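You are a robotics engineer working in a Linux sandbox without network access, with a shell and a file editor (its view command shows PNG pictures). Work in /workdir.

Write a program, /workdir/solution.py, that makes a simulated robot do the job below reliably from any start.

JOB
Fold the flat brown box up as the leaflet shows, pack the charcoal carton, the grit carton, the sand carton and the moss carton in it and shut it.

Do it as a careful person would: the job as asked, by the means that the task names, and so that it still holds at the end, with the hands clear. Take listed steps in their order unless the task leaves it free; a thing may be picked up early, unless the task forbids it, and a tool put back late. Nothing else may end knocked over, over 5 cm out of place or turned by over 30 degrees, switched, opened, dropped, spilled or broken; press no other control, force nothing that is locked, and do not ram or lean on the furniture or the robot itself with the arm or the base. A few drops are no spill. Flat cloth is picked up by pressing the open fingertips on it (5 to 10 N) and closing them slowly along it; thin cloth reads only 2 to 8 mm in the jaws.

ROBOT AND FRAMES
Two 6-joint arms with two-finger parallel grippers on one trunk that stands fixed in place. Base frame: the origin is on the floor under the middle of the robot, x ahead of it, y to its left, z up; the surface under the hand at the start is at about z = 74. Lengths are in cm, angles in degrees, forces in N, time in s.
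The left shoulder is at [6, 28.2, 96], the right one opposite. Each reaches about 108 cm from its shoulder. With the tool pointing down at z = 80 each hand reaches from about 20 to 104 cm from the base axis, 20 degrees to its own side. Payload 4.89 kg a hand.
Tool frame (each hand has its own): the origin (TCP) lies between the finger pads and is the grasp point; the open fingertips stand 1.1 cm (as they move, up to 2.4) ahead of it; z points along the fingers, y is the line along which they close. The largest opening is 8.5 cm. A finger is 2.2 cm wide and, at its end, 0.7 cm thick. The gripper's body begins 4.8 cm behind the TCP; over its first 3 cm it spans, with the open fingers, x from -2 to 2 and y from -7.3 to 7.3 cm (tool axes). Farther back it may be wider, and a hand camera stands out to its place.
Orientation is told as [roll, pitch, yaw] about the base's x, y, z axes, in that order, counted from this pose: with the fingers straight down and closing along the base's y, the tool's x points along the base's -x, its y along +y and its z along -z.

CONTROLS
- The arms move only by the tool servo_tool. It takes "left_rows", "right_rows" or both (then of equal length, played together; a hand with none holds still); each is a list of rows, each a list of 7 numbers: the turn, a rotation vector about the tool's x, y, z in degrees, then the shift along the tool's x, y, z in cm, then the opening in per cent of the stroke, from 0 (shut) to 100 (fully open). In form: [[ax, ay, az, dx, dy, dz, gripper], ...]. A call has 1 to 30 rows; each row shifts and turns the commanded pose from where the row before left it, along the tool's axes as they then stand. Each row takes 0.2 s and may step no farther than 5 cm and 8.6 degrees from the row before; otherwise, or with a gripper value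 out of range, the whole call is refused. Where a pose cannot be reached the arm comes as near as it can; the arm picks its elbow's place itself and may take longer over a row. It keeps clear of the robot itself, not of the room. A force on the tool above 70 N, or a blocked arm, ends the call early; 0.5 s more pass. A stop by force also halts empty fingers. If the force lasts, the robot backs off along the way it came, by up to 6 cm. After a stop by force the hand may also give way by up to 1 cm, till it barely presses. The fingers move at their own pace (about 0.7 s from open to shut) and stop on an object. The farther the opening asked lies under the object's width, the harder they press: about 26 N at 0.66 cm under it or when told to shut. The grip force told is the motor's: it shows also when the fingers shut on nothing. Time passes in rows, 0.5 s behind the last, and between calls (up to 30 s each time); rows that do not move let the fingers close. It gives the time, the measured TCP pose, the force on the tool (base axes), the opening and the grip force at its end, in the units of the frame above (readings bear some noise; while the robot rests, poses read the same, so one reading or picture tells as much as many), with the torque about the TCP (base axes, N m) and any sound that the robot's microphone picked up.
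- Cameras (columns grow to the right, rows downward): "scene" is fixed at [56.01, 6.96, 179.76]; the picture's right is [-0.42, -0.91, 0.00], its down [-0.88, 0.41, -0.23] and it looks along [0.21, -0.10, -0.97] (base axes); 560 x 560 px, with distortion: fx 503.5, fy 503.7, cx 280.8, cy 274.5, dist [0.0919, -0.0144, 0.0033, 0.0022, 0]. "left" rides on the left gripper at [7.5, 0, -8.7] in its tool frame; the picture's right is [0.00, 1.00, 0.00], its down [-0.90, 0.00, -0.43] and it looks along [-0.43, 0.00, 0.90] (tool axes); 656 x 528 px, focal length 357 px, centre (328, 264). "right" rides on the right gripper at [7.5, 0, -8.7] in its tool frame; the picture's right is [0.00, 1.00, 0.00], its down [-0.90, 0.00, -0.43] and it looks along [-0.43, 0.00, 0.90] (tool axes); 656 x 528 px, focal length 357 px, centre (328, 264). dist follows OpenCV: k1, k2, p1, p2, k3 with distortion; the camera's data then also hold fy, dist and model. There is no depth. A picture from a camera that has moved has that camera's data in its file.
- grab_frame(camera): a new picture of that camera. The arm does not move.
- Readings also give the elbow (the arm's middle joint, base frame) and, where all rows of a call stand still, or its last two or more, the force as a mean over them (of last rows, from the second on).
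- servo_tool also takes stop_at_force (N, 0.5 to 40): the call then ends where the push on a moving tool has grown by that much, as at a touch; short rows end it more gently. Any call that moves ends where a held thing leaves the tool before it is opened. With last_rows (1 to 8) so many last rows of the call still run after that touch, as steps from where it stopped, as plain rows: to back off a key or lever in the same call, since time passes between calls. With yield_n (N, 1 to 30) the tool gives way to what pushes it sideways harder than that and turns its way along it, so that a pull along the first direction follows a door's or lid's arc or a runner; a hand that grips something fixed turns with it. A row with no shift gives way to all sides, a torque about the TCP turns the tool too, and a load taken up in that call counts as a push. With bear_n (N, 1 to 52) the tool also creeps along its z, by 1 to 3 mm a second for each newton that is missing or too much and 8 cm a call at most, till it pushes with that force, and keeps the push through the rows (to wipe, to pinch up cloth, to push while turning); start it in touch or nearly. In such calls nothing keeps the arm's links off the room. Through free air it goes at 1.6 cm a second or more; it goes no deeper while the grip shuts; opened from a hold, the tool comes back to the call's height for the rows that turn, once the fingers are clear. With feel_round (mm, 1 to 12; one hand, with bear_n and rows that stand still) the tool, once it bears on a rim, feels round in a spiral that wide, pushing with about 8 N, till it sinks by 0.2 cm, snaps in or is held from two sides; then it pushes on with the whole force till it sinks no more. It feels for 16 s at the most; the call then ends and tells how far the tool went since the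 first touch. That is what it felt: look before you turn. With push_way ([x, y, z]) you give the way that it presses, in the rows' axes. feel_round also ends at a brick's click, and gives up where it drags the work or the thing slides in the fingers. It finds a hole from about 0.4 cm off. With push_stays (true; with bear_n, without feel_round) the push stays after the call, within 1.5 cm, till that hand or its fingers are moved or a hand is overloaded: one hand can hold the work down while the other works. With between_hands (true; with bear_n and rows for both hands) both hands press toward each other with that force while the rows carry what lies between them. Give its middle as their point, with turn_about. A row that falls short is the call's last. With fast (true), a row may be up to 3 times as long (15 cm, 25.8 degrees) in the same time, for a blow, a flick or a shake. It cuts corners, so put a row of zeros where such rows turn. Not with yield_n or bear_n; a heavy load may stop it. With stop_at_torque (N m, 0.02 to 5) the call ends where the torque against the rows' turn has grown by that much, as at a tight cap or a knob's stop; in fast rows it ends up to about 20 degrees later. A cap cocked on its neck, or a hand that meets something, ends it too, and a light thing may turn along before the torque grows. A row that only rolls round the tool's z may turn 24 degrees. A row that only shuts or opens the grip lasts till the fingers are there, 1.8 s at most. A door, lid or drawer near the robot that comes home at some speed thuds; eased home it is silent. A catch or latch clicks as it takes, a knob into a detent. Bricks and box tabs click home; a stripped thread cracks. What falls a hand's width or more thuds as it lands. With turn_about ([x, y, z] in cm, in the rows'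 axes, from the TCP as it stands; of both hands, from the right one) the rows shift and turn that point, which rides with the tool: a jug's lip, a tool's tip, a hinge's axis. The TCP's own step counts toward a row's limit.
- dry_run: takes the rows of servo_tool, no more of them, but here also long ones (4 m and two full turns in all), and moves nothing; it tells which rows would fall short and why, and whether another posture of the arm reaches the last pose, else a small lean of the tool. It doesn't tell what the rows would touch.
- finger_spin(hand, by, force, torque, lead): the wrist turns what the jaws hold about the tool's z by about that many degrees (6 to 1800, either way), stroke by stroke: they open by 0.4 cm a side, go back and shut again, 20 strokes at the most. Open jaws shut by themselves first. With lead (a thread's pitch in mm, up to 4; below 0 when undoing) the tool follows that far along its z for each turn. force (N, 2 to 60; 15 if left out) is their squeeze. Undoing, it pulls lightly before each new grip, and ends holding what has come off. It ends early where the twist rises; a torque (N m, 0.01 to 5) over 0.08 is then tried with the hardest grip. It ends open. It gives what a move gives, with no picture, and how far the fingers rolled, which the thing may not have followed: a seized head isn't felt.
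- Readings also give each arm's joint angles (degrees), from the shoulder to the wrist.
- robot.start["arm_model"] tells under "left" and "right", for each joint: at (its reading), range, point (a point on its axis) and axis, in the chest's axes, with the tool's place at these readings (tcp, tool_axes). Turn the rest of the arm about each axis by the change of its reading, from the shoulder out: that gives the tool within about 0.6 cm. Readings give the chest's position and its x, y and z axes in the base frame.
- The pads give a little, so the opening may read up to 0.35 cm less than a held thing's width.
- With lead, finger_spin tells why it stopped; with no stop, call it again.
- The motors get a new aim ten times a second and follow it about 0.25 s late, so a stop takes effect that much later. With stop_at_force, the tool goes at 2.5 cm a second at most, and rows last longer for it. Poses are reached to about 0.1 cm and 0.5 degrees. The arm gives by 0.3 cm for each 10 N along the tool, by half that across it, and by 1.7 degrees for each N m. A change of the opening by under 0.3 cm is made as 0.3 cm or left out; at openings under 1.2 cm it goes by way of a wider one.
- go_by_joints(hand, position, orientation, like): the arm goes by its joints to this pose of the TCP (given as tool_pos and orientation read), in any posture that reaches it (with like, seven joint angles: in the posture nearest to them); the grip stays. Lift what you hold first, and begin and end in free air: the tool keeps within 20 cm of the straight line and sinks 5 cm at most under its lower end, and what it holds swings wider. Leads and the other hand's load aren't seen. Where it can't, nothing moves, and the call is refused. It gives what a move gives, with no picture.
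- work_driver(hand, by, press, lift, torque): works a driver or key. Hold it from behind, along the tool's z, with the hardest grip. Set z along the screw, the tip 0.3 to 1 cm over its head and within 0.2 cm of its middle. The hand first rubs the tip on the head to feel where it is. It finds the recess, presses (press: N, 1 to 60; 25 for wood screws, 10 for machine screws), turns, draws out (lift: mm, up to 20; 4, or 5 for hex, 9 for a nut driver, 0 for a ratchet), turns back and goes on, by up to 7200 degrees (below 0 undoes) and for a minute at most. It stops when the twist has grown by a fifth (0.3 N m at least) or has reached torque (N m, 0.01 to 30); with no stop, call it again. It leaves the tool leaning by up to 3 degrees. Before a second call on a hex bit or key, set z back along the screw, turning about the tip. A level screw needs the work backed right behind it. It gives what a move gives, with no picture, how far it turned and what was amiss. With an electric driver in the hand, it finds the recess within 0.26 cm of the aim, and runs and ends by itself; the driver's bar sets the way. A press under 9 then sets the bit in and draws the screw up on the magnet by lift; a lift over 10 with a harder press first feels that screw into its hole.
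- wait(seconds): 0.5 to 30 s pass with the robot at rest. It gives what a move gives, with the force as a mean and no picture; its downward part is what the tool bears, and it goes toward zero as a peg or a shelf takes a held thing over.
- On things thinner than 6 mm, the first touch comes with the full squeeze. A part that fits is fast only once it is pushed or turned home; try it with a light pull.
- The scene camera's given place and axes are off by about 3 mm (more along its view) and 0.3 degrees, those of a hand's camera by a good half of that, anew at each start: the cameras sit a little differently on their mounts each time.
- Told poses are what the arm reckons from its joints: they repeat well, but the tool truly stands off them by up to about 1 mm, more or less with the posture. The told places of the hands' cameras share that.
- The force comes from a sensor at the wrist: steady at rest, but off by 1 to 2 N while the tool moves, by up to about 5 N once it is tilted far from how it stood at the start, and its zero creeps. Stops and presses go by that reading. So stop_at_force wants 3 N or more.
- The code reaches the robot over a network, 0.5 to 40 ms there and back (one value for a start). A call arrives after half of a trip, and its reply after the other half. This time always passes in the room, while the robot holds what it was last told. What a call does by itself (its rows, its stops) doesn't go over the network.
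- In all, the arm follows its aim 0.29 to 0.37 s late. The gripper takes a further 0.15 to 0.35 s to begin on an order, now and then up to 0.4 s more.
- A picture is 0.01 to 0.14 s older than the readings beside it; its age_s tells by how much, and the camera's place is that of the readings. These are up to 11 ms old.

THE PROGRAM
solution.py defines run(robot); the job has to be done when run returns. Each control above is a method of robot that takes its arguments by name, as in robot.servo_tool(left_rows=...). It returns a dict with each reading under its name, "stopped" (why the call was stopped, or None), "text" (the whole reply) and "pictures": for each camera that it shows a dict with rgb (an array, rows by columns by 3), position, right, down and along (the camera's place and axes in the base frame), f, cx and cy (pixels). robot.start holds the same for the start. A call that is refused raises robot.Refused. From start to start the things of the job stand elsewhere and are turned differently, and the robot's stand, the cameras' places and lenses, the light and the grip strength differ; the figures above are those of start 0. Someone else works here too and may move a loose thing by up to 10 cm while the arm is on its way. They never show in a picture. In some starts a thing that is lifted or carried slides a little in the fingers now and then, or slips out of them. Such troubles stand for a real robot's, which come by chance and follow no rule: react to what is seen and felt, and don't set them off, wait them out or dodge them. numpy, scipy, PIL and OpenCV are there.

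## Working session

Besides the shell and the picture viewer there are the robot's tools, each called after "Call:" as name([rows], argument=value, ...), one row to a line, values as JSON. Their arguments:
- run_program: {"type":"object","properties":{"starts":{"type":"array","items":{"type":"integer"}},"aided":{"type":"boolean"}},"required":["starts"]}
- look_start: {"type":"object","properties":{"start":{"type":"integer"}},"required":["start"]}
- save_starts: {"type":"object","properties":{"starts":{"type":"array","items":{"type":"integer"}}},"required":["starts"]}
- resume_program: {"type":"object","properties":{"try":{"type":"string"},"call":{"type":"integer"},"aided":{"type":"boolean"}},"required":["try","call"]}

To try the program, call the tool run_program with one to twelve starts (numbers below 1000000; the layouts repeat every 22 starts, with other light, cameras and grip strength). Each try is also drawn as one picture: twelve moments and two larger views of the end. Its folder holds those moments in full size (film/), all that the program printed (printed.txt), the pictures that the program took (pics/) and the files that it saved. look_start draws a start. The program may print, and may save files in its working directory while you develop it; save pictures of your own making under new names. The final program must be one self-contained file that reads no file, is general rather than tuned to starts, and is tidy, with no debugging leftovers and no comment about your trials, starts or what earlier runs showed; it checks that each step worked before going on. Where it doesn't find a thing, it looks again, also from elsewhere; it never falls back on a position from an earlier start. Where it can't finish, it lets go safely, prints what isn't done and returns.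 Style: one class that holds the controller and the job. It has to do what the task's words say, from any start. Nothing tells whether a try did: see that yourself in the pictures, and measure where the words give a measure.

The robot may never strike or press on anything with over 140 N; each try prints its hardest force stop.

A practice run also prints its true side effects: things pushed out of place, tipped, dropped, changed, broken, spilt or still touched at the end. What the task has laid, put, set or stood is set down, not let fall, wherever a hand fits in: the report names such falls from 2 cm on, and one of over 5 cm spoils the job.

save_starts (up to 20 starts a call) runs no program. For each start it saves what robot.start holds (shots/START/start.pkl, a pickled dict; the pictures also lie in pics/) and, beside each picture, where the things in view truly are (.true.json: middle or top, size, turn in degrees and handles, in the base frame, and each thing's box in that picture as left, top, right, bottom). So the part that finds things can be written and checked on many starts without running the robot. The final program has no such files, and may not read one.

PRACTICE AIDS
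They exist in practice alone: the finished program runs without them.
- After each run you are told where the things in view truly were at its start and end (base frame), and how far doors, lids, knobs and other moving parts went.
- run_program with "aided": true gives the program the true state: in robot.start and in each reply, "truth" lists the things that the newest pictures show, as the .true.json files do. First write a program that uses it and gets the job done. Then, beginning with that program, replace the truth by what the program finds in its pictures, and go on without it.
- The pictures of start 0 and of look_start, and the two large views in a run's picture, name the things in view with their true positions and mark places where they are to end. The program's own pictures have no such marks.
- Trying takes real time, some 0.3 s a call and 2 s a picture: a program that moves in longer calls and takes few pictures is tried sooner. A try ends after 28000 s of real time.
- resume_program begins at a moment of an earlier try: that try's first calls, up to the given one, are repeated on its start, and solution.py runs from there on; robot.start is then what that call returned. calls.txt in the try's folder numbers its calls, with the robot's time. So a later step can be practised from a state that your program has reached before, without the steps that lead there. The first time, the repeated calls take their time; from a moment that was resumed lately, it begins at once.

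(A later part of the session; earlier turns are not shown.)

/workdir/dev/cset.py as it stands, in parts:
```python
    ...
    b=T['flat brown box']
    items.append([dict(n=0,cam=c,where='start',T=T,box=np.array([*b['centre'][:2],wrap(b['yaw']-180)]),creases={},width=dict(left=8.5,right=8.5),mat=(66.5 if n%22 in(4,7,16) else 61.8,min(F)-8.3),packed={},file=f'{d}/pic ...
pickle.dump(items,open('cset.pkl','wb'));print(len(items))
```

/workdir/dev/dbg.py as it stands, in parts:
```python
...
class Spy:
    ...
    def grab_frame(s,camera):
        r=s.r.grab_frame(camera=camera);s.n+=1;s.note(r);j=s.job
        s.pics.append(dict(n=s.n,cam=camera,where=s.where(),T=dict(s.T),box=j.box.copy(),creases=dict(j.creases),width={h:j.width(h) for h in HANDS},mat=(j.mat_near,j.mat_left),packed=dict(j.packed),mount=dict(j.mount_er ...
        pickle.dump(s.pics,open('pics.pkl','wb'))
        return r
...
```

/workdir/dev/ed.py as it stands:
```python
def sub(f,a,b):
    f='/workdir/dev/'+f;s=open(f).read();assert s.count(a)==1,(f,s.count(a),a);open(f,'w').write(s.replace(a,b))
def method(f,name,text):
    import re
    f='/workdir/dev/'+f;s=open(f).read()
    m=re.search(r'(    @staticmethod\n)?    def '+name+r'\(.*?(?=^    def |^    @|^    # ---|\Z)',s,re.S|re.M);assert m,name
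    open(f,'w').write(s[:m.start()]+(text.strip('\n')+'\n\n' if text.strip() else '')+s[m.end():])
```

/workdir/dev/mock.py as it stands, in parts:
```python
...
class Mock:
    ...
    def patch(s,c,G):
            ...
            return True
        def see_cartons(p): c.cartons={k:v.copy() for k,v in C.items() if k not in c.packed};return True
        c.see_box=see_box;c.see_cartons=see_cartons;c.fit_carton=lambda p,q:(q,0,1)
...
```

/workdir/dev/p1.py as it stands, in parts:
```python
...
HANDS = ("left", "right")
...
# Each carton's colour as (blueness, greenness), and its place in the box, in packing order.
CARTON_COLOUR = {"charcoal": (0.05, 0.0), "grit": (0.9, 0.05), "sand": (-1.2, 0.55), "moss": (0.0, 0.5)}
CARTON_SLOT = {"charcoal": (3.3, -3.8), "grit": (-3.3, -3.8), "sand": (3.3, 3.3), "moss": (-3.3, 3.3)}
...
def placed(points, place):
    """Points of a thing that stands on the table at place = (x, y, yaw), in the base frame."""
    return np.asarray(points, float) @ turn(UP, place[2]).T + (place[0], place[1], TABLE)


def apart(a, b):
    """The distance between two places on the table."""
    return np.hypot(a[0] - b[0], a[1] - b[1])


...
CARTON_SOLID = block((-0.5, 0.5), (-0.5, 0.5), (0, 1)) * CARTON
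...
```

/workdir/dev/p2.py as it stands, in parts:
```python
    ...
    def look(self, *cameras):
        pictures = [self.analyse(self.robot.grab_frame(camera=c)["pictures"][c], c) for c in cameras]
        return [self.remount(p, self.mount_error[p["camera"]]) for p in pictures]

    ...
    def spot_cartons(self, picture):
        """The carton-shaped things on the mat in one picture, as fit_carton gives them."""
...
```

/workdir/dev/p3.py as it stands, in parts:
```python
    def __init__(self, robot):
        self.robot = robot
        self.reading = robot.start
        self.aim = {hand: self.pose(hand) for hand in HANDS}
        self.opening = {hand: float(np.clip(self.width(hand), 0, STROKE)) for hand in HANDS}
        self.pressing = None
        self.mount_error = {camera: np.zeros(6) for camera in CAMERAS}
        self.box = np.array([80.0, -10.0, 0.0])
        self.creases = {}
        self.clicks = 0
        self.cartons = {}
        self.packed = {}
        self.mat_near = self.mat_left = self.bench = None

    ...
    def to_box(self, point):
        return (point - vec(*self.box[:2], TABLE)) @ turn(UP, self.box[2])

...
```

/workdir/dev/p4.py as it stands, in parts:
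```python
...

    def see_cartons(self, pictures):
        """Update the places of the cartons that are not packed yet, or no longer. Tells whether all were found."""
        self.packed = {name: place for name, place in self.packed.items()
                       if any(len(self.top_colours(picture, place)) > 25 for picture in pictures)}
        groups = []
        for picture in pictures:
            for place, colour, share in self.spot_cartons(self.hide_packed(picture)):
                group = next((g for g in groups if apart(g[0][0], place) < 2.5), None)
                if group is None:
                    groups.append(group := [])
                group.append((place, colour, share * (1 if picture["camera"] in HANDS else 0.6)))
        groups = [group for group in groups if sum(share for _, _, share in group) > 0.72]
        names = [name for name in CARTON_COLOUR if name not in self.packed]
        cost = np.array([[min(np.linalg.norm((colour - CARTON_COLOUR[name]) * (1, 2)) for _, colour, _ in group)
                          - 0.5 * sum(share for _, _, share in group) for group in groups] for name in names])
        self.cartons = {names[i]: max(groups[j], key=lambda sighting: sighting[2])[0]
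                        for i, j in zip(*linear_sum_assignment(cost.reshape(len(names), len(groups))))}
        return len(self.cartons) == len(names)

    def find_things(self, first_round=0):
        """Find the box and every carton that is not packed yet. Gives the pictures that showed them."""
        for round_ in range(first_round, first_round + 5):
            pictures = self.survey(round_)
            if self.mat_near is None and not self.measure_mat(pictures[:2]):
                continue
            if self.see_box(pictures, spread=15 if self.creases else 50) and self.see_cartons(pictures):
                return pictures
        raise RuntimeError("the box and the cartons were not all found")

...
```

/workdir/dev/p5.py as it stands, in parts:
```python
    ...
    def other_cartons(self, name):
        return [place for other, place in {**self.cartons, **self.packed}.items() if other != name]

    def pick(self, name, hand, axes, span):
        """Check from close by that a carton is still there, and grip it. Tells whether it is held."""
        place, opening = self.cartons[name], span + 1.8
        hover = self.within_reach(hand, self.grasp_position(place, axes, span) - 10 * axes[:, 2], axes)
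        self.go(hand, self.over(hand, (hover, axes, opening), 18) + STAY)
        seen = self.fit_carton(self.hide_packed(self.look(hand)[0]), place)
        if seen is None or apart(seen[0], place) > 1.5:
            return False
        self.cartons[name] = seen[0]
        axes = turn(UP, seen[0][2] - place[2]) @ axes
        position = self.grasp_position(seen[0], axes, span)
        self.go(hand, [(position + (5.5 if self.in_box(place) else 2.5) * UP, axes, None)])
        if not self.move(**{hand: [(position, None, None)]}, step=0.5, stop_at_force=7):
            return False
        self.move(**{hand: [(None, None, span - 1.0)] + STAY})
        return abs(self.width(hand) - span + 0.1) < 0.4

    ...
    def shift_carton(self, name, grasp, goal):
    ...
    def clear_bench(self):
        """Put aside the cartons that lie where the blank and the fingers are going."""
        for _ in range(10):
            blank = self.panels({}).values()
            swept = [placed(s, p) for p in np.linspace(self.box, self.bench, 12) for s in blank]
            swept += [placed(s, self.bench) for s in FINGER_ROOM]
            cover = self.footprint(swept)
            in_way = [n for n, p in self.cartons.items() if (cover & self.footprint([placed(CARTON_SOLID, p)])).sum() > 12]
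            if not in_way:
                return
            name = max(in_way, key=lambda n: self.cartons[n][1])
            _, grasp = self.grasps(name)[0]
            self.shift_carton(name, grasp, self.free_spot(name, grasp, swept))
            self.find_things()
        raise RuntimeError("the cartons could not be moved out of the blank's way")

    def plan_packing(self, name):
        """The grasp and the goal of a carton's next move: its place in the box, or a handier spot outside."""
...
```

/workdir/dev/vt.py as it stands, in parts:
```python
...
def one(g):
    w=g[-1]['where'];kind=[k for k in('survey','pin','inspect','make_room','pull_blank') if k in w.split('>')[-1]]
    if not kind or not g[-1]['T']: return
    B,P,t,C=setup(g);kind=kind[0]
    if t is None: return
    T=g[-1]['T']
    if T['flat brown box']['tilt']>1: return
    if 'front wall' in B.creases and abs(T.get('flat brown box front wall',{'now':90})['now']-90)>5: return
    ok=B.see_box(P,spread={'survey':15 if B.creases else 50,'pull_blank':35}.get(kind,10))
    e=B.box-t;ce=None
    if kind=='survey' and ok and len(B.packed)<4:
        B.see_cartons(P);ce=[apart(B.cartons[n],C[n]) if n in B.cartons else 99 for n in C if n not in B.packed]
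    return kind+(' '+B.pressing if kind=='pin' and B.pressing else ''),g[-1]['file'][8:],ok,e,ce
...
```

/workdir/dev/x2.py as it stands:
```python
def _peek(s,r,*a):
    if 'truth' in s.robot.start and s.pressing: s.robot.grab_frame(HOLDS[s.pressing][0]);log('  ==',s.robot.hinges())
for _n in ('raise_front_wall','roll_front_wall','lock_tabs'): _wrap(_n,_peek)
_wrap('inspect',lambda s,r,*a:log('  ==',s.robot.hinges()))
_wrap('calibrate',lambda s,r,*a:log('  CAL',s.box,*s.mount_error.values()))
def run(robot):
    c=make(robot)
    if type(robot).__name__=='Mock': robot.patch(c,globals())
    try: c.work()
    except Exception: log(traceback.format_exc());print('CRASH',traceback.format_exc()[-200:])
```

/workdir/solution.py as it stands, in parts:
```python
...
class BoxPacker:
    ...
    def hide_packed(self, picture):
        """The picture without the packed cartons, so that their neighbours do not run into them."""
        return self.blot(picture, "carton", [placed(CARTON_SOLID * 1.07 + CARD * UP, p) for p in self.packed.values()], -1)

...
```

```bash
cd /workdir/dev && cat > e.py <<'E'
from ed import *
method('p4.py','see_cartons','''    def see_cartons(self, pictures):
        """Update the cartons' places from the hands' pictures, naming them by colour. Tells whether all were found."""
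        sightings = [carton for picture in pictures if picture["camera"] in HANDS for carton in self.spot_cartons(picture)]
        found = []
        for place, colour, _ in sorted(sightings, key=lambda carton: -carton[2]):
            if len(found) < len(CARTON_COLOUR) and all(apart(place, other) > 3.5 for other, _ in found):
                found.append((place, colour))
        if len(found) < len(CARTON_COLOUR):
            return False
        cost = [[(colour - hue) ** 2 @ (1, 4) for _, colour in found] for hue in CARTON_COLOUR.values()]
        self.cartons = {name: found[i][0] for name, i in zip(CARTON_COLOUR, linear_sum_assignment(cost)[1])}
        return True
''')
sub('p4.py','Find the box and every carton that is not packed yet.','Find the box and every carton.')
sub('p1.py','{"charcoal": (0.05, 0.0), "grit": (0.9, 0.05), "sand": (-1.2, 0.55), "moss": (0.0, 0.5)}','{"charcoal": (0.0, 0.0), "grit": (1.1, 0.05), "sand": (-1.8, 0.75), "moss": (0.0, 0.75)}')
sub('p1.py','        self.packed = {}\n','')
sub('p5.py','{**self.cartons, **self.packed}.items()','self.cartons.items()')
sub('p5.py','self.hide_packed(self.look(hand)[0])','self.look(hand)[0]')
method('p5.py','pack','''    def unpacked(self):
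        """The cartons that do not lie within their places in the box."""
        return [name for name, place in self.cartons.items()
                if (abs(self.to_box(placed(CARTON_SOLID, place))[:, :2] - CARTON_SLOT[name]) > (3.2, 3.8)).any()]

    def pack(self):
        """Lay the cartons in the box, two by two, and look after each move whether they lie right."""
        moves = dict.fromkeys(CARTON_SLOT, 0)
        self.find_things()
        while self.unpacked():
            name = self.unpacked()[0]
            if moves[name] == 8:
                raise RuntimeError(f"the {name} carton could not be laid in the box")
            self.shift_carton(name, *self.plan_packing(name))
            self.find_things(max(0, moves[name] - 2))
            moves[name] += 1
''')
sub('dbg.py','packed=dict(j.packed)','packed={}')
E
python3 e.py; sed -i 's/ if k not in c.packed//' mock.py; ./mk.sh x2.py; python3 mock.py 1; sed -i 's/ and len(B.packed)<4//; s/for n in C if n not in B.packed/for n in C/; s/B.see_cartons(P);ce=.*/pass/' vt.py; python3 vt.py '03[3-8]*' '04[34]*' '05[46]*' '065*' | cut -c1-150 | tail -50
```

```text
The box is folded, packed and shut.
1 calls 169 t 404 ch:l0 gr:l0 sa:l0 mo:r-38L>(86,-6) mo:l-8
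inspect 033_start2/pics/104_left.png False [0.03 0.23 0.57] []
survey 033_start2/pics/224_scene.png True [-0.64 -0.36  4.27] []
survey 033_start2/pics/263_scene.png True [ 0.56  0.22 -0.34] []
survey 033_start2/pics/276_scene.png True [ 0.54  0.2  -0.32] []
survey 033_start2/pics/289_scene.png True [ 0.57  0.19 -0.33] []
survey 033_start2/pics/302_scene.png True [ 0.56  0.23 -0.32] []
survey 033_start2/pics/315_scene.png True [ 0.57  0.24 -0.3 ] []
survey 033_start2/pics/330_scene.png False [-0.12  0.15 -0.26] []
survey 033_start2/pics/347_scene.png True [ 0.54  0.21 -0.34] []
survey 033_start2/pics/360_scene.png True [  2.3  -20.29  -0.21] []
inspect 033_start20/pics/122_left.png False [-0.    0.03 -0.55] []
inspect 033_start4/pics/087_left.png False [0.01 0.16 0.32] []
inspect 034_start19/pics/111_left.png False [ 0.01  0.12 -0.38] []
inspect 034_start2/pics/113_left.png False [-0.    0.25 -0.19] []
inspect 034_start20/pics/109_left.png False [-0.06  0.03 -0.43] []
inspect 035_start2/pics/100_left.png False [-0.03  0.22 -0.44] []
pin floor from the back 035_start2/pics/151_scene.png False [ 1.97  0.16 -3.28] []
inspect 035_start20/pics/110_left.png False [-0.05  0.02 -0.41] []
inspect 035_start4/pics/085_left.png False [0.01 0.2  0.72] []
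inspect 037_start19/pics/110_left.png False [ 0.04  0.12 -0.  ] []
inspect 037_start4/pics/085_left.png False [-0.05  0.23 -0.05] []
inspect 038_start2/pics/098_left.png False [-0.    0.19  0.55] []
inspect 038_start4/pics/081_left.png False [-0.01  0.19  0.65] []
inspect 044_start19/pics/103_left.png False [-0.03  0.12 -0.43] []
inspect 044_start2/pics/098_left.png False [-0.07  0.28  0.88] []
pin floor from the back 044_start2/pics/131_scene.png False [-0.1   0.16 -0.04] []
pin floor from the back 044_start2/pics/146_scene.png False [-0.    0.13 -0.24] []
inspect 044_start4/pics/082_left.png False [-0.02  0.2  -0.06] []
inspect 044_start8/pics/081_left.png False [ 0.09  0.01 -0.2 ] []
inspect 054_start19/pics/112_left.png False [-0.05  0.1  -0.46] []
inspect 054_start2/pics/149_left.png False [-0.09  0.25 -0.02] []
pin floor from the back 054_start2/pics/180_scene.png False [-0.11  0.19 -0.41] []
pin floor from the back 054_start2/pics/218_scene.png False [-0.14  0.08 -0.22] []
inspect 054_start8/pics/114_left.png False [ 0.02 -0.01  0.26] []
inspect 056_start0/pics/079_left.png False [-0.11  0.14 -0.32] []
inspect 056_start21/pics/104_left.png False [ 0.    0.2  -0.16] []
inspect 056_start7/pics/104_left.png False [-0.09  0.11 -0.18] []
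inspect 065_start1/pics/082_left.png False [-0.04  0.03 -0.1 ] []
inspect 065_start5/pics/271_left.png False [-0.07  0.09 -0.16] []
inspect 065_start9/pics/123_left.png False [-0.13  0.14 -0.57] []
survey 225 [0.23 0.35] [20.42  4.27]
pull_blank 60 [0.12 0.28] [0.27 0.62]
pin 11 [0.14 0.45] [0.26 0.76]
inspect 60 [0.14 0.33] [0.3  0.67]
make_room 13 [0.11 0.18] [0.22 0.65]
pin floor from the front 32 [0.11 0.27] [0.21 0.58]
pin floor from the back 40 [0.16 0.43] [0.33 1.57]
pin back wall 5 [0.1  0.27] [0.18 0.57]Traceback (most recent call last):
  File "/workdir/dev/e.py", line 17, in <module>
    sub('p1.py','        self.packed = {}\n','')
    ~~~^^^^^^^^^^^^^^^^^^^^^^^^^^^^^^^^^^^^^^^^^
  File "/workdir/dev/ed.py", line 2, in sub
    f='/workdir/dev/'+f;s=open(f).read();assert s.count(a)==1,(f,s.count(a),a);open(f,'w').write(s.replace(a,b))
                                                ^^^^^^^^^^^^^
AssertionError: ('/workdir/dev/p1.py', 0, '        self.packed = {}\n')
```

```bash
cd /workdir/dev && cat e.py && cat ed.py && cat mk.sh && wc -l p*.py
```

```text
from ed import *
method('p4.py','see_cartons','''    def see_cartons(self, pictures):
        """Update the cartons' places from the hands' pictures, naming them by colour. Tells whether all were found."""
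        sightings = [carton for picture in pictures if picture["camera"] in HANDS for carton in self.spot_cartons(picture)]
        found = []
        for place, colour, _ in sorted(sightings, key=lambda carton: -carton[2]):
            if len(found) < len(CARTON_COLOUR) and all(apart(place, other) > 3.5 for other, _ in found):
                found.append((place, colour))
        if len(found) < len(CARTON_COLOUR):
            return False
        cost = [[(colour - hue) ** 2 @ (1, 4) for _, colour in found] for hue in CARTON_COLOUR.values()]
        self.cartons = {name: found[i][0] for name, i in zip(CARTON_COLOUR, linear_sum_assignment(cost)[1])}
        return True
''')
sub('p4.py','Find the box and every carton that is not packed yet.','Find the box and every carton.')
sub('p1.py','{"charcoal": (0.05, 0.0), "grit": (0.9, 0.05), "sand": (-1.2, 0.55), "moss": (0.0, 0.5)}','{"charcoal": (0.0, 0.0), "grit": (1.1, 0.05), "sand": (-1.8, 0.75), "moss": (0.0, 0.75)}')
sub('p1.py','        self.packed = {}\n','')
sub('p5.py','{**self.cartons, **self.packed}.items()','self.cartons.items()')
sub('p5.py','self.hide_packed(self.look(hand)[0])','self.look(hand)[0]')
method('p5.py','pack','''    def unpacked(self):
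        """The cartons that do not lie within their places in the box."""
        return [name for name, place in self.cartons.items()
                if (abs(self.to_box(placed(CARTON_SOLID, place))[:, :2] - CARTON_SLOT[name]) > (3.2, 3.8)).any()]

    def pack(self):
        """Lay the cartons in the box, two by two, and look after each move whether they lie right."""
        moves = dict.fromkeys(CARTON_SLOT, 0)
        self.find_things()
        while self.unpacked():
            name = self.unpacked()[0]
            if moves[name] == 8:
                raise RuntimeError(f"the {name} carton could not be laid in the box")
            self.shift_carton(name, *self.plan_packing(name))
            self.find_things(max(0, moves[name] - 2))
            moves[name] += 1
''')
sub('dbg.py','packed=dict(j.packed)','packed={}')
def sub(f,a,b):
    f='/workdir/dev/'+f;s=open(f).read();assert s.count(a)==1,(f,s.count(a),a);open(f,'w').write(s.replace(a,b))
def method(f,name,text):
    import re
    f='/workdir/dev/'+f;s=open(f).read()
    m=re.search(r'(    @staticmethod\n)?    def '+name+r'\(.*?(?=^    def |^    @|^    # ---|\Z)',s,re.S|re.M);assert m,name
    open(f,'w').write(s[:m.start()]+(text.strip('\n')+'\n\n' if text.strip() else '')+s[m.end():])
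#!/bin/bash
cd /workdir/dev; cat p1.py p3.py p2.py p4.py $(ls p[5-9].py 2>/dev/null) > ../solution.py; [ -n "$1" ] && cat dbg.py $1 >> ../solution.py; python3 -m py_compile ../solution.py
  117 p1.py
  301 p2.py
  145 p3.py
   58 p4.py
  160 p5.py
  234 p6.py
   83 p7.py
 1098 total
```

```bash
cd /workdir/dev && cat p1.py p3.py
```

```text
"""Fold the flat brown box as its leaflet shows, pack the four cartons in it and shut it.

Places on the box are given in the box frame: the origin lies on the table under the middle of
the box's floor, u points away from the robot, v from the lid to the front wall and z up.
Lengths are in cm, angles in degrees and forces in N.
"""
from itertools import product

import cv2
import numpy as np
from scipy.optimize import linear_sum_assignment
from scipy.spatial.transform import Rotation

TABLE = 74.0
UP = np.array([0.0, 0.0, 1.0])
FRONT, BACK = (0, 1), (0, -1)
HANDS = ("left", "right")
CAMERAS = ("left", "right", "scene")
TOOL_DOWN = np.diag([-1.0, 1.0, -1.0])
STROKE = 8.5
STAY = [(None, None, None)]
SHOULDER = {"left": (6.0, 42.0, 96.0), "right": (6.0, -42.0, 96.0)}
# Balls round a hand's camera, finger links, body and wrist: (middle in the tool frame, radius).
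HAND_PARTS = [((8, 0, -9.7), 2.5), ((0, 5.5, -7), 2), ((0, -5.5, -7), 2), ((0, 0, -14), 4.3), ((0, 0, -25), 4.5)]

# The top view that pictures are resampled to: rows run along x, columns along y.
CELL = 0.25
GRID = np.stack(np.meshgrid(np.arange(50, 112, CELL), np.arange(-78, 52, CELL), indexing="ij"), -1)

CARTON = np.array([6.2, 4.4, 2.1])
# Each carton's colour as (blueness, greenness), and its place in the box, in packing order.
CARTON_COLOUR = {"charcoal": (0.0, 0.0), "grit": (1.1, 0.05), "sand": (-1.8, 0.75), "moss": (0.0, 0.75)}
CARTON_SLOT = {"charcoal": (3.3, -3.8), "grit": (-3.3, -3.8), "sand": (3.3, 3.3), "moss": (-3.3, 3.3)}

# Each panel: the panel it hangs on, the way it points when flat, and its corners as
# (distance that way, place along the crease). The first corner lies on the crease.
CARD, FLUTE = 0.3, 0.76
SIDE = [(8.65, -8.35), (13.95, -8.35), (13.95, 8.35), (8.65, 8.35)]
EAR = np.array([(8.35, 8.95), (14.2, 8.95), (14.2, 12.75), (12.25, 13.8), (8.35, 13.8)])
WALL = [(8.65, -8.7), (13.95, -8.7), (13.95, 8.7), (8.65, 8.7)]
WING = [(8.25, -14.6), (11.2, -16.4), (12.7, -19.7), (12.7, -27.9), (8.25, -29.5)]
PANELS = {
    "floor": (None, FRONT, [(-8.65, -8.65), (8.65, -8.65), (8.65, 8.65), (-8.65, 8.65)]),
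    "near side": ("floor", (-1, 0), SIDE),
    "far side": ("floor", (1, 0), SIDE),
    "near back ear": ("near side", BACK, EAR * (1, -1)),
    "far back ear": ("far side", BACK, EAR),
    "near front ear": ("near side", FRONT, EAR * (1, -1)),
    "far front ear": ("far side", FRONT, EAR),
    "front wall": ("floor", FRONT, WALL),
    "wall top": ("front wall", FRONT, [(13.95, -8.4), (14.65, -8.3), (14.65, 8.3), (13.95, 8.4)]),
    "inner wall": ("wall top", FRONT, [(14.65, -8.3), (19.7, -8.1), (19.7, 8.1), (14.65, 8.3)]),
    "back wall": ("floor", BACK, WALL),
    "lid": ("back wall", BACK, [(13.95, -8.25), (30.25, -8.25), (30.25, 8.25), (13.95, 8.25)]),
    "near wing": ("lid", (-1, 0), WING),
    "far wing": ("lid", (1, 0), WING),
    "flap": ("lid", BACK, [(30.25, -7.7), (34.75, -6.5), (34.75, 6.5), (30.25, 7.7)]),
}
PINCH = -4.5
COVER = ("back wall", "lid", "near wing", "far wing", "flap")
TRAY = tuple(name for name in PANELS if name not in COVER)


def vec(x, y, z=0.0):
    return np.array([x, y, z], float)


def sin(angle):
    return np.sin(np.radians(angle))


def cos(angle):
    return np.cos(np.radians(angle))


def wrap(angle, period=360):
    return (angle + period / 2) % period - period / 2


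def turn(axis, angle):
    return Rotation.from_rotvec(np.asarray(axis, float) * angle, degrees=True).as_matrix()


def tool(yaw, lean=0, toward=FRONT):
    """Axes of a tool that points down, is turned by yaw and leans its body toward a direction."""
    return turn((-toward[1], toward[0], 0), lean) @ turn(UP, yaw) @ TOOL_DOWN


def placed(points, place):
    """Points of a thing that stands on the table at place = (x, y, yaw), in the base frame."""
    return np.asarray(points, float) @ turn(UP, place[2]).T + (place[0], place[1], TABLE)


def apart(a, b):
    """The distance between two places on the table."""
    return np.hypot(a[0] - b[0], a[1] - b[1])


def block(u, v, z=(0.0,)):
    return np.array([(a, b, c) for a in u for b in v for c in z], float)


CARTON_SOLID = block((-0.5, 0.5), (-0.5, 0.5), (0, 1)) * CARTON
# The ways to hold the card down: the hand, its spot and its axes, and from where the other hand looks on.
HOLDS = {
    "floor from the front": ("left", (0, 2), tool(-90, 38), (0, -22, 24), tool(90)),
    "floor from the back": ("right", (0, -3.5), tool(90, 35, BACK), (1, 18, 20), tool(0)),
    "back wall": ("right", (0, -13), tool(90, 30, BACK), (0, 10, 20), tool(0)),
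    "lid": ("left", (0, -21.5), tool(0, 42), (0, -33, 20), tool(90)),
}
# Where the fingers work round the front of the flat blank, in the box frame.
FINGER_ROOM = [block((-18, 18), (-10, 16.5)), block((-9.5, 9.5), (0, 21)), block((-3, 3), (0, 24))]


class BoxPacker:
    """The arms' controller, the eyes and the job."""

    def __init__(self, robot):
        self.robot = robot
        self.reading = robot.start
        self.aim = {hand: self.pose(hand) for hand in HANDS}
        self.opening = {hand: float(np.clip(self.width(hand), 0, STROKE)) for hand in HANDS}
        self.pressing = None
        self.mount_error = {camera: np.zeros(6) for camera in CAMERAS}
        self.box = np.array([80.0, -10.0, 0.0])
        self.creases = {}
        self.clicks = 0
        self.cartons = {}
        self.packed = {}
        self.mat_near = self.mat_left = self.bench = None

    # ------------------------------------------------------------------ moving

    def pose(self, hand):
        axes = Rotation.from_euler("xyz", self.reading[hand + "_orientation"], degrees=True).as_matrix()
        return np.array(self.reading[hand + "_tool_pos"], float), axes @ TOOL_DOWN

    def width(self, hand):
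        return self.reading[hand + "_width"]

    def force(self, hand):
        """The force on a tool, in the box's axes."""
        return turn(UP, -self.box[2]) @ self.reading[hand + "_force"]

    @staticmethod
    def tip_length(opening):
        return np.interp(opening, [1.7, 3.4, 4.7, 6.0, 7.2, 8.5], [2.38, 2.3, 2.13, 1.88, 1.52, 1.06])

    def tip(self, hand):
        """The middle of a hand's fingertips, in the box frame."""
        position, axes = self.pose(hand)
        return self.to_box(position + axes[:, 2] * self.tip_length(self.width(hand)))

    def to_box(self, point):
        return (point - vec(*self.box[:2], TABLE)) @ turn(UP, self.box[2])

    def at(self, point, axes, opening=0.0, facing=None, thick=0.66):
        """The waypoint that puts the fingertips at a point of the box frame.

        With facing, they just touch the plane through the point that faces that way.
        """
        point = vec(*point)
        if facing is not None:
            point = point + vec(*facing) * (abs(axes.T @ vec(*facing)) @ (1.1, thick, 0))
        return placed(point - axes[:, 2] * self.tip_length(opening), self.box), turn(UP, self.box[2]) @ axes, opening

    def over(self, hand, goal, height=10):
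        """Waypoints that go up till the fingertips are at that height, across, and down to the goal.

        A wide turn goes by way of the wrist's middle.
        """
        poses = self.aim[hand], goal[:2]
        here, there = (self.within_reach(hand, vec(*p[:2], max(p[2], TABLE + 2.4 + height)), axes) for p, axes in poses)
        yaws = [np.degrees(np.arctan2(-axes[0, 1], axes[1, 1])) for _, axes in poses]
        axes = tool(np.mean(yaws))
        halfway = [(self.within_reach(hand, (here + there) / 2, axes), axes, goal[2])] * int(np.ptp(yaws) > 150)
        return [(here, None, None), *halfway, (there, *goal[1:]), goal]

    def within_reach(self, hand, position, axes):
        """A position in free air, drawn toward the shoulder as far as the arm needs it to be."""
        inward = vec(*SHOULDER[hand][:2], position[2]) - position
        return position + inward / np.linalg.norm(inward) * 1.2 * max(0, 1.5 - self.spare_reach(hand, position, axes))

    def rows(self, hand, waypoints, step):
        """Rows through (position, axes, opening) waypoints; None keeps a part as it was."""
        (position, axes), opening, rows = self.aim[hand], self.opening[hand], []
        for goal in waypoints:
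            target, target_axes, opening = (old if new is None else new for old, new in zip((position, axes, opening), goal))
            spin = Rotation.from_matrix(axes.T @ target_axes).as_rotvec(degrees=True)
            count = max(1, int(np.ceil(max(np.linalg.norm(target - position) / step, np.linalg.norm(spin) / 8.4))))
            shift = (target - position) / count
            for _ in range(count):
                row = [*map(float, spin / count), *map(float, axes.T @ shift), float(100 * opening / STROKE)]
                position, axes = position + shift, axes @ turn(spin, 1 / count)
                rows.append((row, position, axes, opening))
        return rows

    def move(self, step=4.5, left=None, right=None, **options):
        """Take one hand or both through waypoints. Tells whether they went all the way."""
        plan = {hand: self.rows(hand, way, step) for hand, way in zip(HANDS, (left, right)) if way}
        length = max(map(len, plan.values()))
        for rows in plan.values():
            rows += [([0.0] * 6 + rows[-1][0][6:], *rows[-1][1:])] * (length - len(rows))
        for first in range(0, length, 30):
            part = {hand: rows[first:first + 30] for hand, rows in plan.items()}
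            self.reading = self.robot.servo_tool(
                **{hand + "_rows": [row[0] for row in rows] for hand, rows in part.items()}, **options)
            self.clicks += sum(line.count("click") for line in self.reading["text"].splitlines() if "heard" in line)
            arrived = not self.reading["stopped"]
            for hand, rows in part.items():
                _, position, axes, self.opening[hand] = rows[-1]
                give = 0.8 + 0.06 * np.linalg.norm(self.force(hand))
                short = np.linalg.norm(self.pose(hand)[0] - position) > give
                self.aim[hand] = self.pose(hand) if short or self.reading["stopped"] else (position, axes)
                arrived = arrived and not short
            if not arrived:
                return False
        return True

    def go(self, hand, waypoints, step=4.5, **options):
        """Take a hand through waypoints on which nothing should stop it."""
        if not self.move(step, **{hand: waypoints}, **options):
            raise RuntimeError(f"the {hand} hand was held up ({self.reading['stopped'] or 'out of reach'})")

    def go_both(self, left, right, step=4.5):
        if not self.move(step, left, right):
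            raise RuntimeError(f"the hands were held up ({self.reading['stopped'] or 'out of reach'})")

    def press(self, hold):
        """Pin the card to the table with the shut fingertips, and keep it so."""
        hand, spot, axes = HOLDS[hold][:3]
        self.go(hand, self.over(hand, self.at((*spot, 2), axes, facing=UP), 17))
        self.go(hand, [self.at((*spot, 0.6), axes, facing=UP)])
        self.move(**{hand: STAY * 5}, bear_n=35, push_stays=True, push_way=list(map(float, self.aim[hand][1].T @ -UP)))
        self.aim[hand], self.pressing = self.pose(hand), hold
        if self.force(hand)[2] < 20:
            raise RuntimeError(f"the {hand} hand got no hold on the card")

    def release(self):
        """End a press. The arm has given under it, so it first has to unbend."""
        if self.pressing:
            hand, self.pressing = HOLDS[self.pressing][0], None
            position, axes = self.aim[hand]
            self.aim[hand] = (position - 1.8 * UP, axes)
            self.move(1.2, **{hand: [(position + 6 * UP, None, None)] + STAY})
            self.aim[hand] = self.pose(hand)

    @staticmethod
    def forearm_end(hand, position, axes):
        """Where an arm's forearm ends for a pose of its tool."""
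        wrist = position - 24.25 * axes[:, 2]
        x, y = wrist[:2] - SHOULDER[hand][:2]
        offset = 13.7 * np.sign(SHOULDER[hand][1])
        pan = np.degrees(np.arctan2(y, x) + np.arcsin(offset / np.hypot(x, y)))
        aside = vec(-sin(pan), cos(pan))
        link = np.cross(axes[:, 2], aside)
        return wrist - 10 * link / np.linalg.norm(link) + offset * aside

    def spare_reach(self, hand, position, axes):
        """How much farther an arm could stretch than it has to for a pose of its tool."""
        return 81.7 - np.linalg.norm(self.forearm_end(hand, position, axes) - SHOULDER[hand])
```

```bash
cd /workdir/dev && cat p4.py p5.py
```

```text
    def survey(self, round_=0):
        """Pictures of the whole mat with both hands high above it, from other places in later rounds."""
        x, left, right = [(74, 20, -26), (66, 32, -26), (78, 10, -26), (60, 22, -26)][round_ % 4]
        spots = [self.within_reach(hand, vec(x, self.box[1] + y, 114), tool(0)) for hand, y in zip(HANDS, (left, right))]
        self.go_both(*[self.over(hand, (spot, tool(0), STROKE), 14) + STAY for hand, spot in zip(HANDS, spots)])
        return self.look(*CAMERAS)

    def see_box(self, pictures, spread=10):
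        """Update the box's place by the panels that lie flat, or by the finished tray. Tells whether it was found."""
        if self.pressing == "lid":
            solids = {name: solid for name, solid in self.panels({**self.creases, "back wall": 0}).items() if name in COVER}
        else:
            solids = self.panels(self.creases)
        marks = [solid for name, solid in solids.items() if solid[:, 2].max() < 1 or self.clicks and name in TRAY]
        walls = [placed(solid, self.box) for solid in solids.values() if solid[:, 2].max() > 1 and not self.clicks]
        rough = self.search_box(pictures, solids.values(), self.box, self.box[2] + np.arange(-spread, spread + 1, 5))
        pictures = [self.blot(picture, "clear", walls, 0) for picture in pictures]
        fits = [self.fit(pictures, "warmth", marks, start, (2, 1, 0.5)) for start in (self.box, rough)]
        place, agree, _ = max(fits, key=lambda found: found[1])
        if agree >= 45:
            self.box = place
        return agree >= 45

    def see_cartons(self, pictures):
        """Update the cartons' places from the hands' pictures, naming them by colour. Tells whether all were found."""
        sightings = [carton for picture in pictures if picture["camera"] in HANDS for carton in self.spot_cartons(picture)]
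        found = []
        for place, colour, _ in sorted(sightings, key=lambda carton: -carton[2]):
            if len(found) < len(CARTON_COLOUR) and all(apart(place, other) > 3.5 for other, _ in found):
                found.append((place, colour))
        if len(found) < len(CARTON_COLOUR):
            return False
        cost = [[(colour - hue) ** 2 @ (1, 4) for _, colour in found] for hue in CARTON_COLOUR.values()]
        self.cartons = {name: found[i][0] for name, i in zip(CARTON_COLOUR, linear_sum_assignment(cost)[1])}
        return True

    def find_things(self, first_round=0):
        """Find the box and every carton. Gives the pictures that showed them."""
        for round_ in range(first_round, first_round + 5):
            pictures = self.survey(round_)
            if self.mat_near is None and not self.measure_mat(pictures[:2]):
                continue
            if self.see_box(pictures, spread=15 if self.creases else 50) and self.see_cartons(pictures):
                return pictures
        raise RuntimeError("the box and the cartons were not all found")

    def get_bearings(self):
        """Find everything, then view the blank with the wrists turned both ways to true the cameras."""
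        pictures = self.find_things()
        for yaw in (-40, 95):
            self.go_both(*[[(vec(71, self.box[1] + y, 101), tool(side * yaw), 0.0)] + STAY
                           for y, side in ((20, -1), (-20, 1))])
            pictures += self.look(*HANDS)
        self.calibrate(pictures)
        x = self.mat_near + 7
        left_hand_limit = -22 + 0.7 * max(0, x - 69)
        self.bench = np.array([x, max(self.box[1] - 3, left_hand_limit), 0])

    # ------------------------------------------------------------------ handling cartons

    def in_box(self, place):
        return bool(abs(self.to_box(vec(*place[:2]))[:2]).max() < 8.65)

    def slot(self, name):
        return np.array([*placed(vec(*CARTON_SLOT[name]), self.box)[:2], self.box[2] + 90])

    def room(self, solids):
        """Each cell's distance from the nearest of the solids."""
        return cv2.distanceTransform(1 - self.footprint(solids), cv2.DIST_L2, 5) * CELL

    def grasp_position(self, place, axes, span):
        height = 0.7 + 1.1 * abs(axes[2, 0]) + CARD * self.in_box(place)
        return vec(*place[:2], TABLE + height) - axes[:, 2] * self.tip_length(span)

    def can_work(self, hand, place, axes, span):
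        """Whether a hand reaches a carton so, with its wrist in range and off the things beside the mat."""
        position = self.grasp_position(place, axes, span)
        parts = [(position + axes @ point, radius) for point, radius in HAND_PARTS]
        parts.append((self.forearm_end(hand, position, axes) + vec(0, 2), 4.5))
        return (min(self.spare_reach(hand, position + rise * UP, axes) for rise in (0, 3)) > 1.1
                and axes[0, 0] < cos(24) * np.linalg.norm(axes[:2, 0])
                and all(z - r > TABLE + 2.8 for (_, _, z), r in parts)
                and all(np.hypot(max(self.mat_left + 10 - y, 0), max(z - TABLE - 16, 0)) > r + 1.3 for (_, y, z), r in parts)
                and (hand == "left" or place[1] < self.box[1] + 18))

    def grasps(self, name):
        """The ways to take a carton, each as its cost and (hand, axes, span between the fingers)."""
        place = self.cartons[name]
        walls = [placed(s, self.box) for s in self.panels(self.creases).values() if s[:, 2].min() < 3 < s[:, 2].max()]
        room = self.room(walls + [placed(CARTON_SOLID, p) for p in self.other_cartons(name)])
        options = []
        for hand, quarter, lean in product(HANDS, range(4), range(-48, 49, 2)):
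            yaw, span = wrap(place[2] + 90 * quarter), CARTON[1 - quarter % 2]
            axes = tool(yaw, lean, (cos(yaw), sin(yaw)))
            if self.can_work(hand, place, axes, span):
                fingers = placed(block((-1.3, 0, 1.3), (-span / 2 - 1.7, span / 2 + 1.7)), (*place[:2], yaw))
                gap = self.sample(room, (fingers[None, :, 1::-1] - GRID[0, 0, ::-1]) / CELL).min()
                cost = abs(lean) + abs(yaw) / 20 + 25 * (quarter % 2) + 12 * (hand == "right") + 200 * max(0, 0.5 - gap)
                options.append((cost, (hand, axes, span)))
        if not options:
            raise RuntimeError(f"the {name} carton is out of reach")
        return sorted(options, key=lambda option: option[0])

    def other_cartons(self, name):
        return [place for other, place in {**self.cartons, **self.packed}.items() if other != name]

    def pick(self, name, hand, axes, span):
        """Check from close by that a carton is still there, and grip it. Tells whether it is held."""
        place, opening = self.cartons[name], span + 1.8
        hover = self.within_reach(hand, self.grasp_position(place, axes, span) - 10 * axes[:, 2], axes)
        self.go(hand, self.over(hand, (hover, axes, opening), 18) + STAY)
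        seen = self.fit_carton(self.hide_packed(self.look(hand)[0]), place)
        if seen is None or apart(seen[0], place) > 1.5:
            return False
        self.cartons[name] = seen[0]
        axes = turn(UP, seen[0][2] - place[2]) @ axes
        position = self.grasp_position(seen[0], axes, span)
        self.go(hand, [(position + (5.5 if self.in_box(place) else 2.5) * UP, axes, None)])
        if not self.move(**{hand: [(position, None, None)]}, step=0.5, stop_at_force=7):
            return False
        self.move(**{hand: [(None, None, span - 1.0)] + STAY})
        return abs(self.width(hand) - span + 0.1) < 0.4

    def carry(self, hand, axes, span, place, goal):
        """Take a held carton from a place to a goal, no higher than it has to be, and set it down.

        Tells whether the fingers may open: the carton is down, or it is no longer in them.
        """
        twist = goal[2] - place[2]
        start, end = self.grasp_position(place, axes, span), self.grasp_position(goal, turn(UP, twist) @ axes, span)
        gate = end
        if self.in_box(goal) and not self.in_box(start):
            gate = end + (vec(0, 11) if hand == "left" else vec(8, 0))
        track = np.vstack([np.linspace(start, gate, int(max(apart(start, gate) / 3, abs(twist) / 8)) + 2),
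                           np.linspace(gate, end, 5)[1:]])
        twists = np.minimum(np.arange(len(track)) / (len(track) - 5), 1) * twist
        rises = np.interp(abs(self.to_box(track)[:, :2]).max(1), (14.5, 16), (7, 3.2))
        way = [(self.within_reach(hand, p + rise * UP, turn(UP, by) @ axes), turn(UP, by) @ axes, None)
               for p, rise, by in zip(track, rises, twists)]
        if self.move(**{hand: way}):
            self.move(**{hand: [(end - 0.15 * UP, None, None)]}, step=0.5, stop_at_force=4)
        return self.width(hand) < span - 0.6 or self.pose(hand)[0][2] < end[2] + 1.3

    def let_go(self, hand):
        self.move(**{hand: [(None, None, min(STROKE, max(self.opening[hand], self.width(hand) + 1.1)))] + STAY})
        position, axes = self.aim[hand]
        self.go(hand, [(position + 3 * UP, None, None), (self.within_reach(hand, position + 7 * UP, axes), None, None)])

    def shift_carton(self, name, grasp, goal):
        hand, axes, span = grasp
        lookout = self.aim["right"]
        if hand == "right":
            self.go("left", [(self.aim["left"][0] + vec(0, 14), None, None)])
        if self.pick(name, hand, axes, span):
            place = self.cartons[name]
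            if not self.carry(hand, self.aim[hand][1], span, place, goal):
                self.carry(hand, self.aim[hand][1], span, goal, place)
        self.let_go(hand)
        if hand == "right":
            self.go(hand, self.over(hand, (*lookout, None), 14))

    def free_spot(self, name, grasp, keep_clear):
        """The nearest place on the mat for a carton that is clear of everything and within easy reach."""
        hand, axes, span = grasp
        place = self.cartons[name]
        x, y = GRID[..., 0], GRID[..., 1]
        margin = np.minimum.reduce([self.room(keep_clear) - 5, x - self.mat_near - 3.5, self.mat_left - 1 - y,
                                    self.room([placed(CARTON_SOLID, p) for p in self.other_cartons(name)]) - 6])
        cost = np.hypot(x - place[0], y - place[1]) + 30 * np.maximum(-margin, 0)
        cost[np.hypot(x - SHOULDER[hand][0], y - SHOULDER[hand][1]) > 88] = np.inf
        for cell, twist in product(np.argsort(cost, None)[:5000:20], (0, 30, -30)):
            spot = np.array([x.flat[cell], y.flat[cell], place[2] + twist])
            if margin.flat[cell] > -1.8 and self.can_work(hand, spot, turn(UP, twist) @ axes, span):
                return spot
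        raise RuntimeError(f"there is no room to put the {name} carton aside")

    def clear_bench(self):
        """Put aside the cartons that lie where the blank and the fingers are going."""
        for _ in range(10):
            blank = self.panels({}).values()
            swept = [placed(s, p) for p in np.linspace(self.box, self.bench, 12) for s in blank]
            swept += [placed(s, self.bench) for s in FINGER_ROOM]
            cover = self.footprint(swept)
            in_way = [n for n, p in self.cartons.items() if (cover & self.footprint([placed(CARTON_SOLID, p)])).sum() > 12]
            if not in_way:
                return
            name = max(in_way, key=lambda n: self.cartons[n][1])
            _, grasp = self.grasps(name)[0]
            self.shift_carton(name, grasp, self.free_spot(name, grasp, swept))
            self.find_things()
        raise RuntimeError("the cartons could not be moved out of the blank's way")

    def plan_packing(self, name):
        """The grasp and the goal of a carton's next move: its place in the box, or a handier spot outside."""
        place, slot, options = self.cartons[name], self.slot(name), self.grasps(name)
        twist = wrap(slot[2] - place[2], 180)
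        for (cost, (hand, axes, span)), by in product(options, (twist, wrap(twist + 180))):
            handy = cost < options[0][0] + 40 and span == CARTON[1] and axes[2, 2] < -cos(21)
            if handy and self.can_work(hand, slot, turn(UP, by) @ axes, span):
                return (hand, axes, span), np.array([*slot[:2], place[2] + by])
        return options[0][1], self.free_spot(name, options[0][1], [placed(block((-12, 12), (-35, 12)), self.box)])

    def pack(self):
        """Lay the cartons in the box, two by two, and look after each move whether they lie right."""
        moves = dict.fromkeys(CARTON_SLOT, 0)
        self.find_things()
        while self.cartons:
            name = next(name for name in CARTON_SLOT if name in self.cartons)
            place, slot = self.cartons[name], self.slot(name)
            if apart(place, slot) < 0.9 and abs(wrap(slot[2] - place[2], 180)) < 12:
                self.packed[name] = self.cartons.pop(name)
            elif moves[name] < 8:
                self.shift_carton(name, *self.plan_packing(name))
                self.find_things(max(0, moves[name] - 1))
                moves[name] += 1
            else:
                raise RuntimeError(f"the {name} carton could not be laid in the box")
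```

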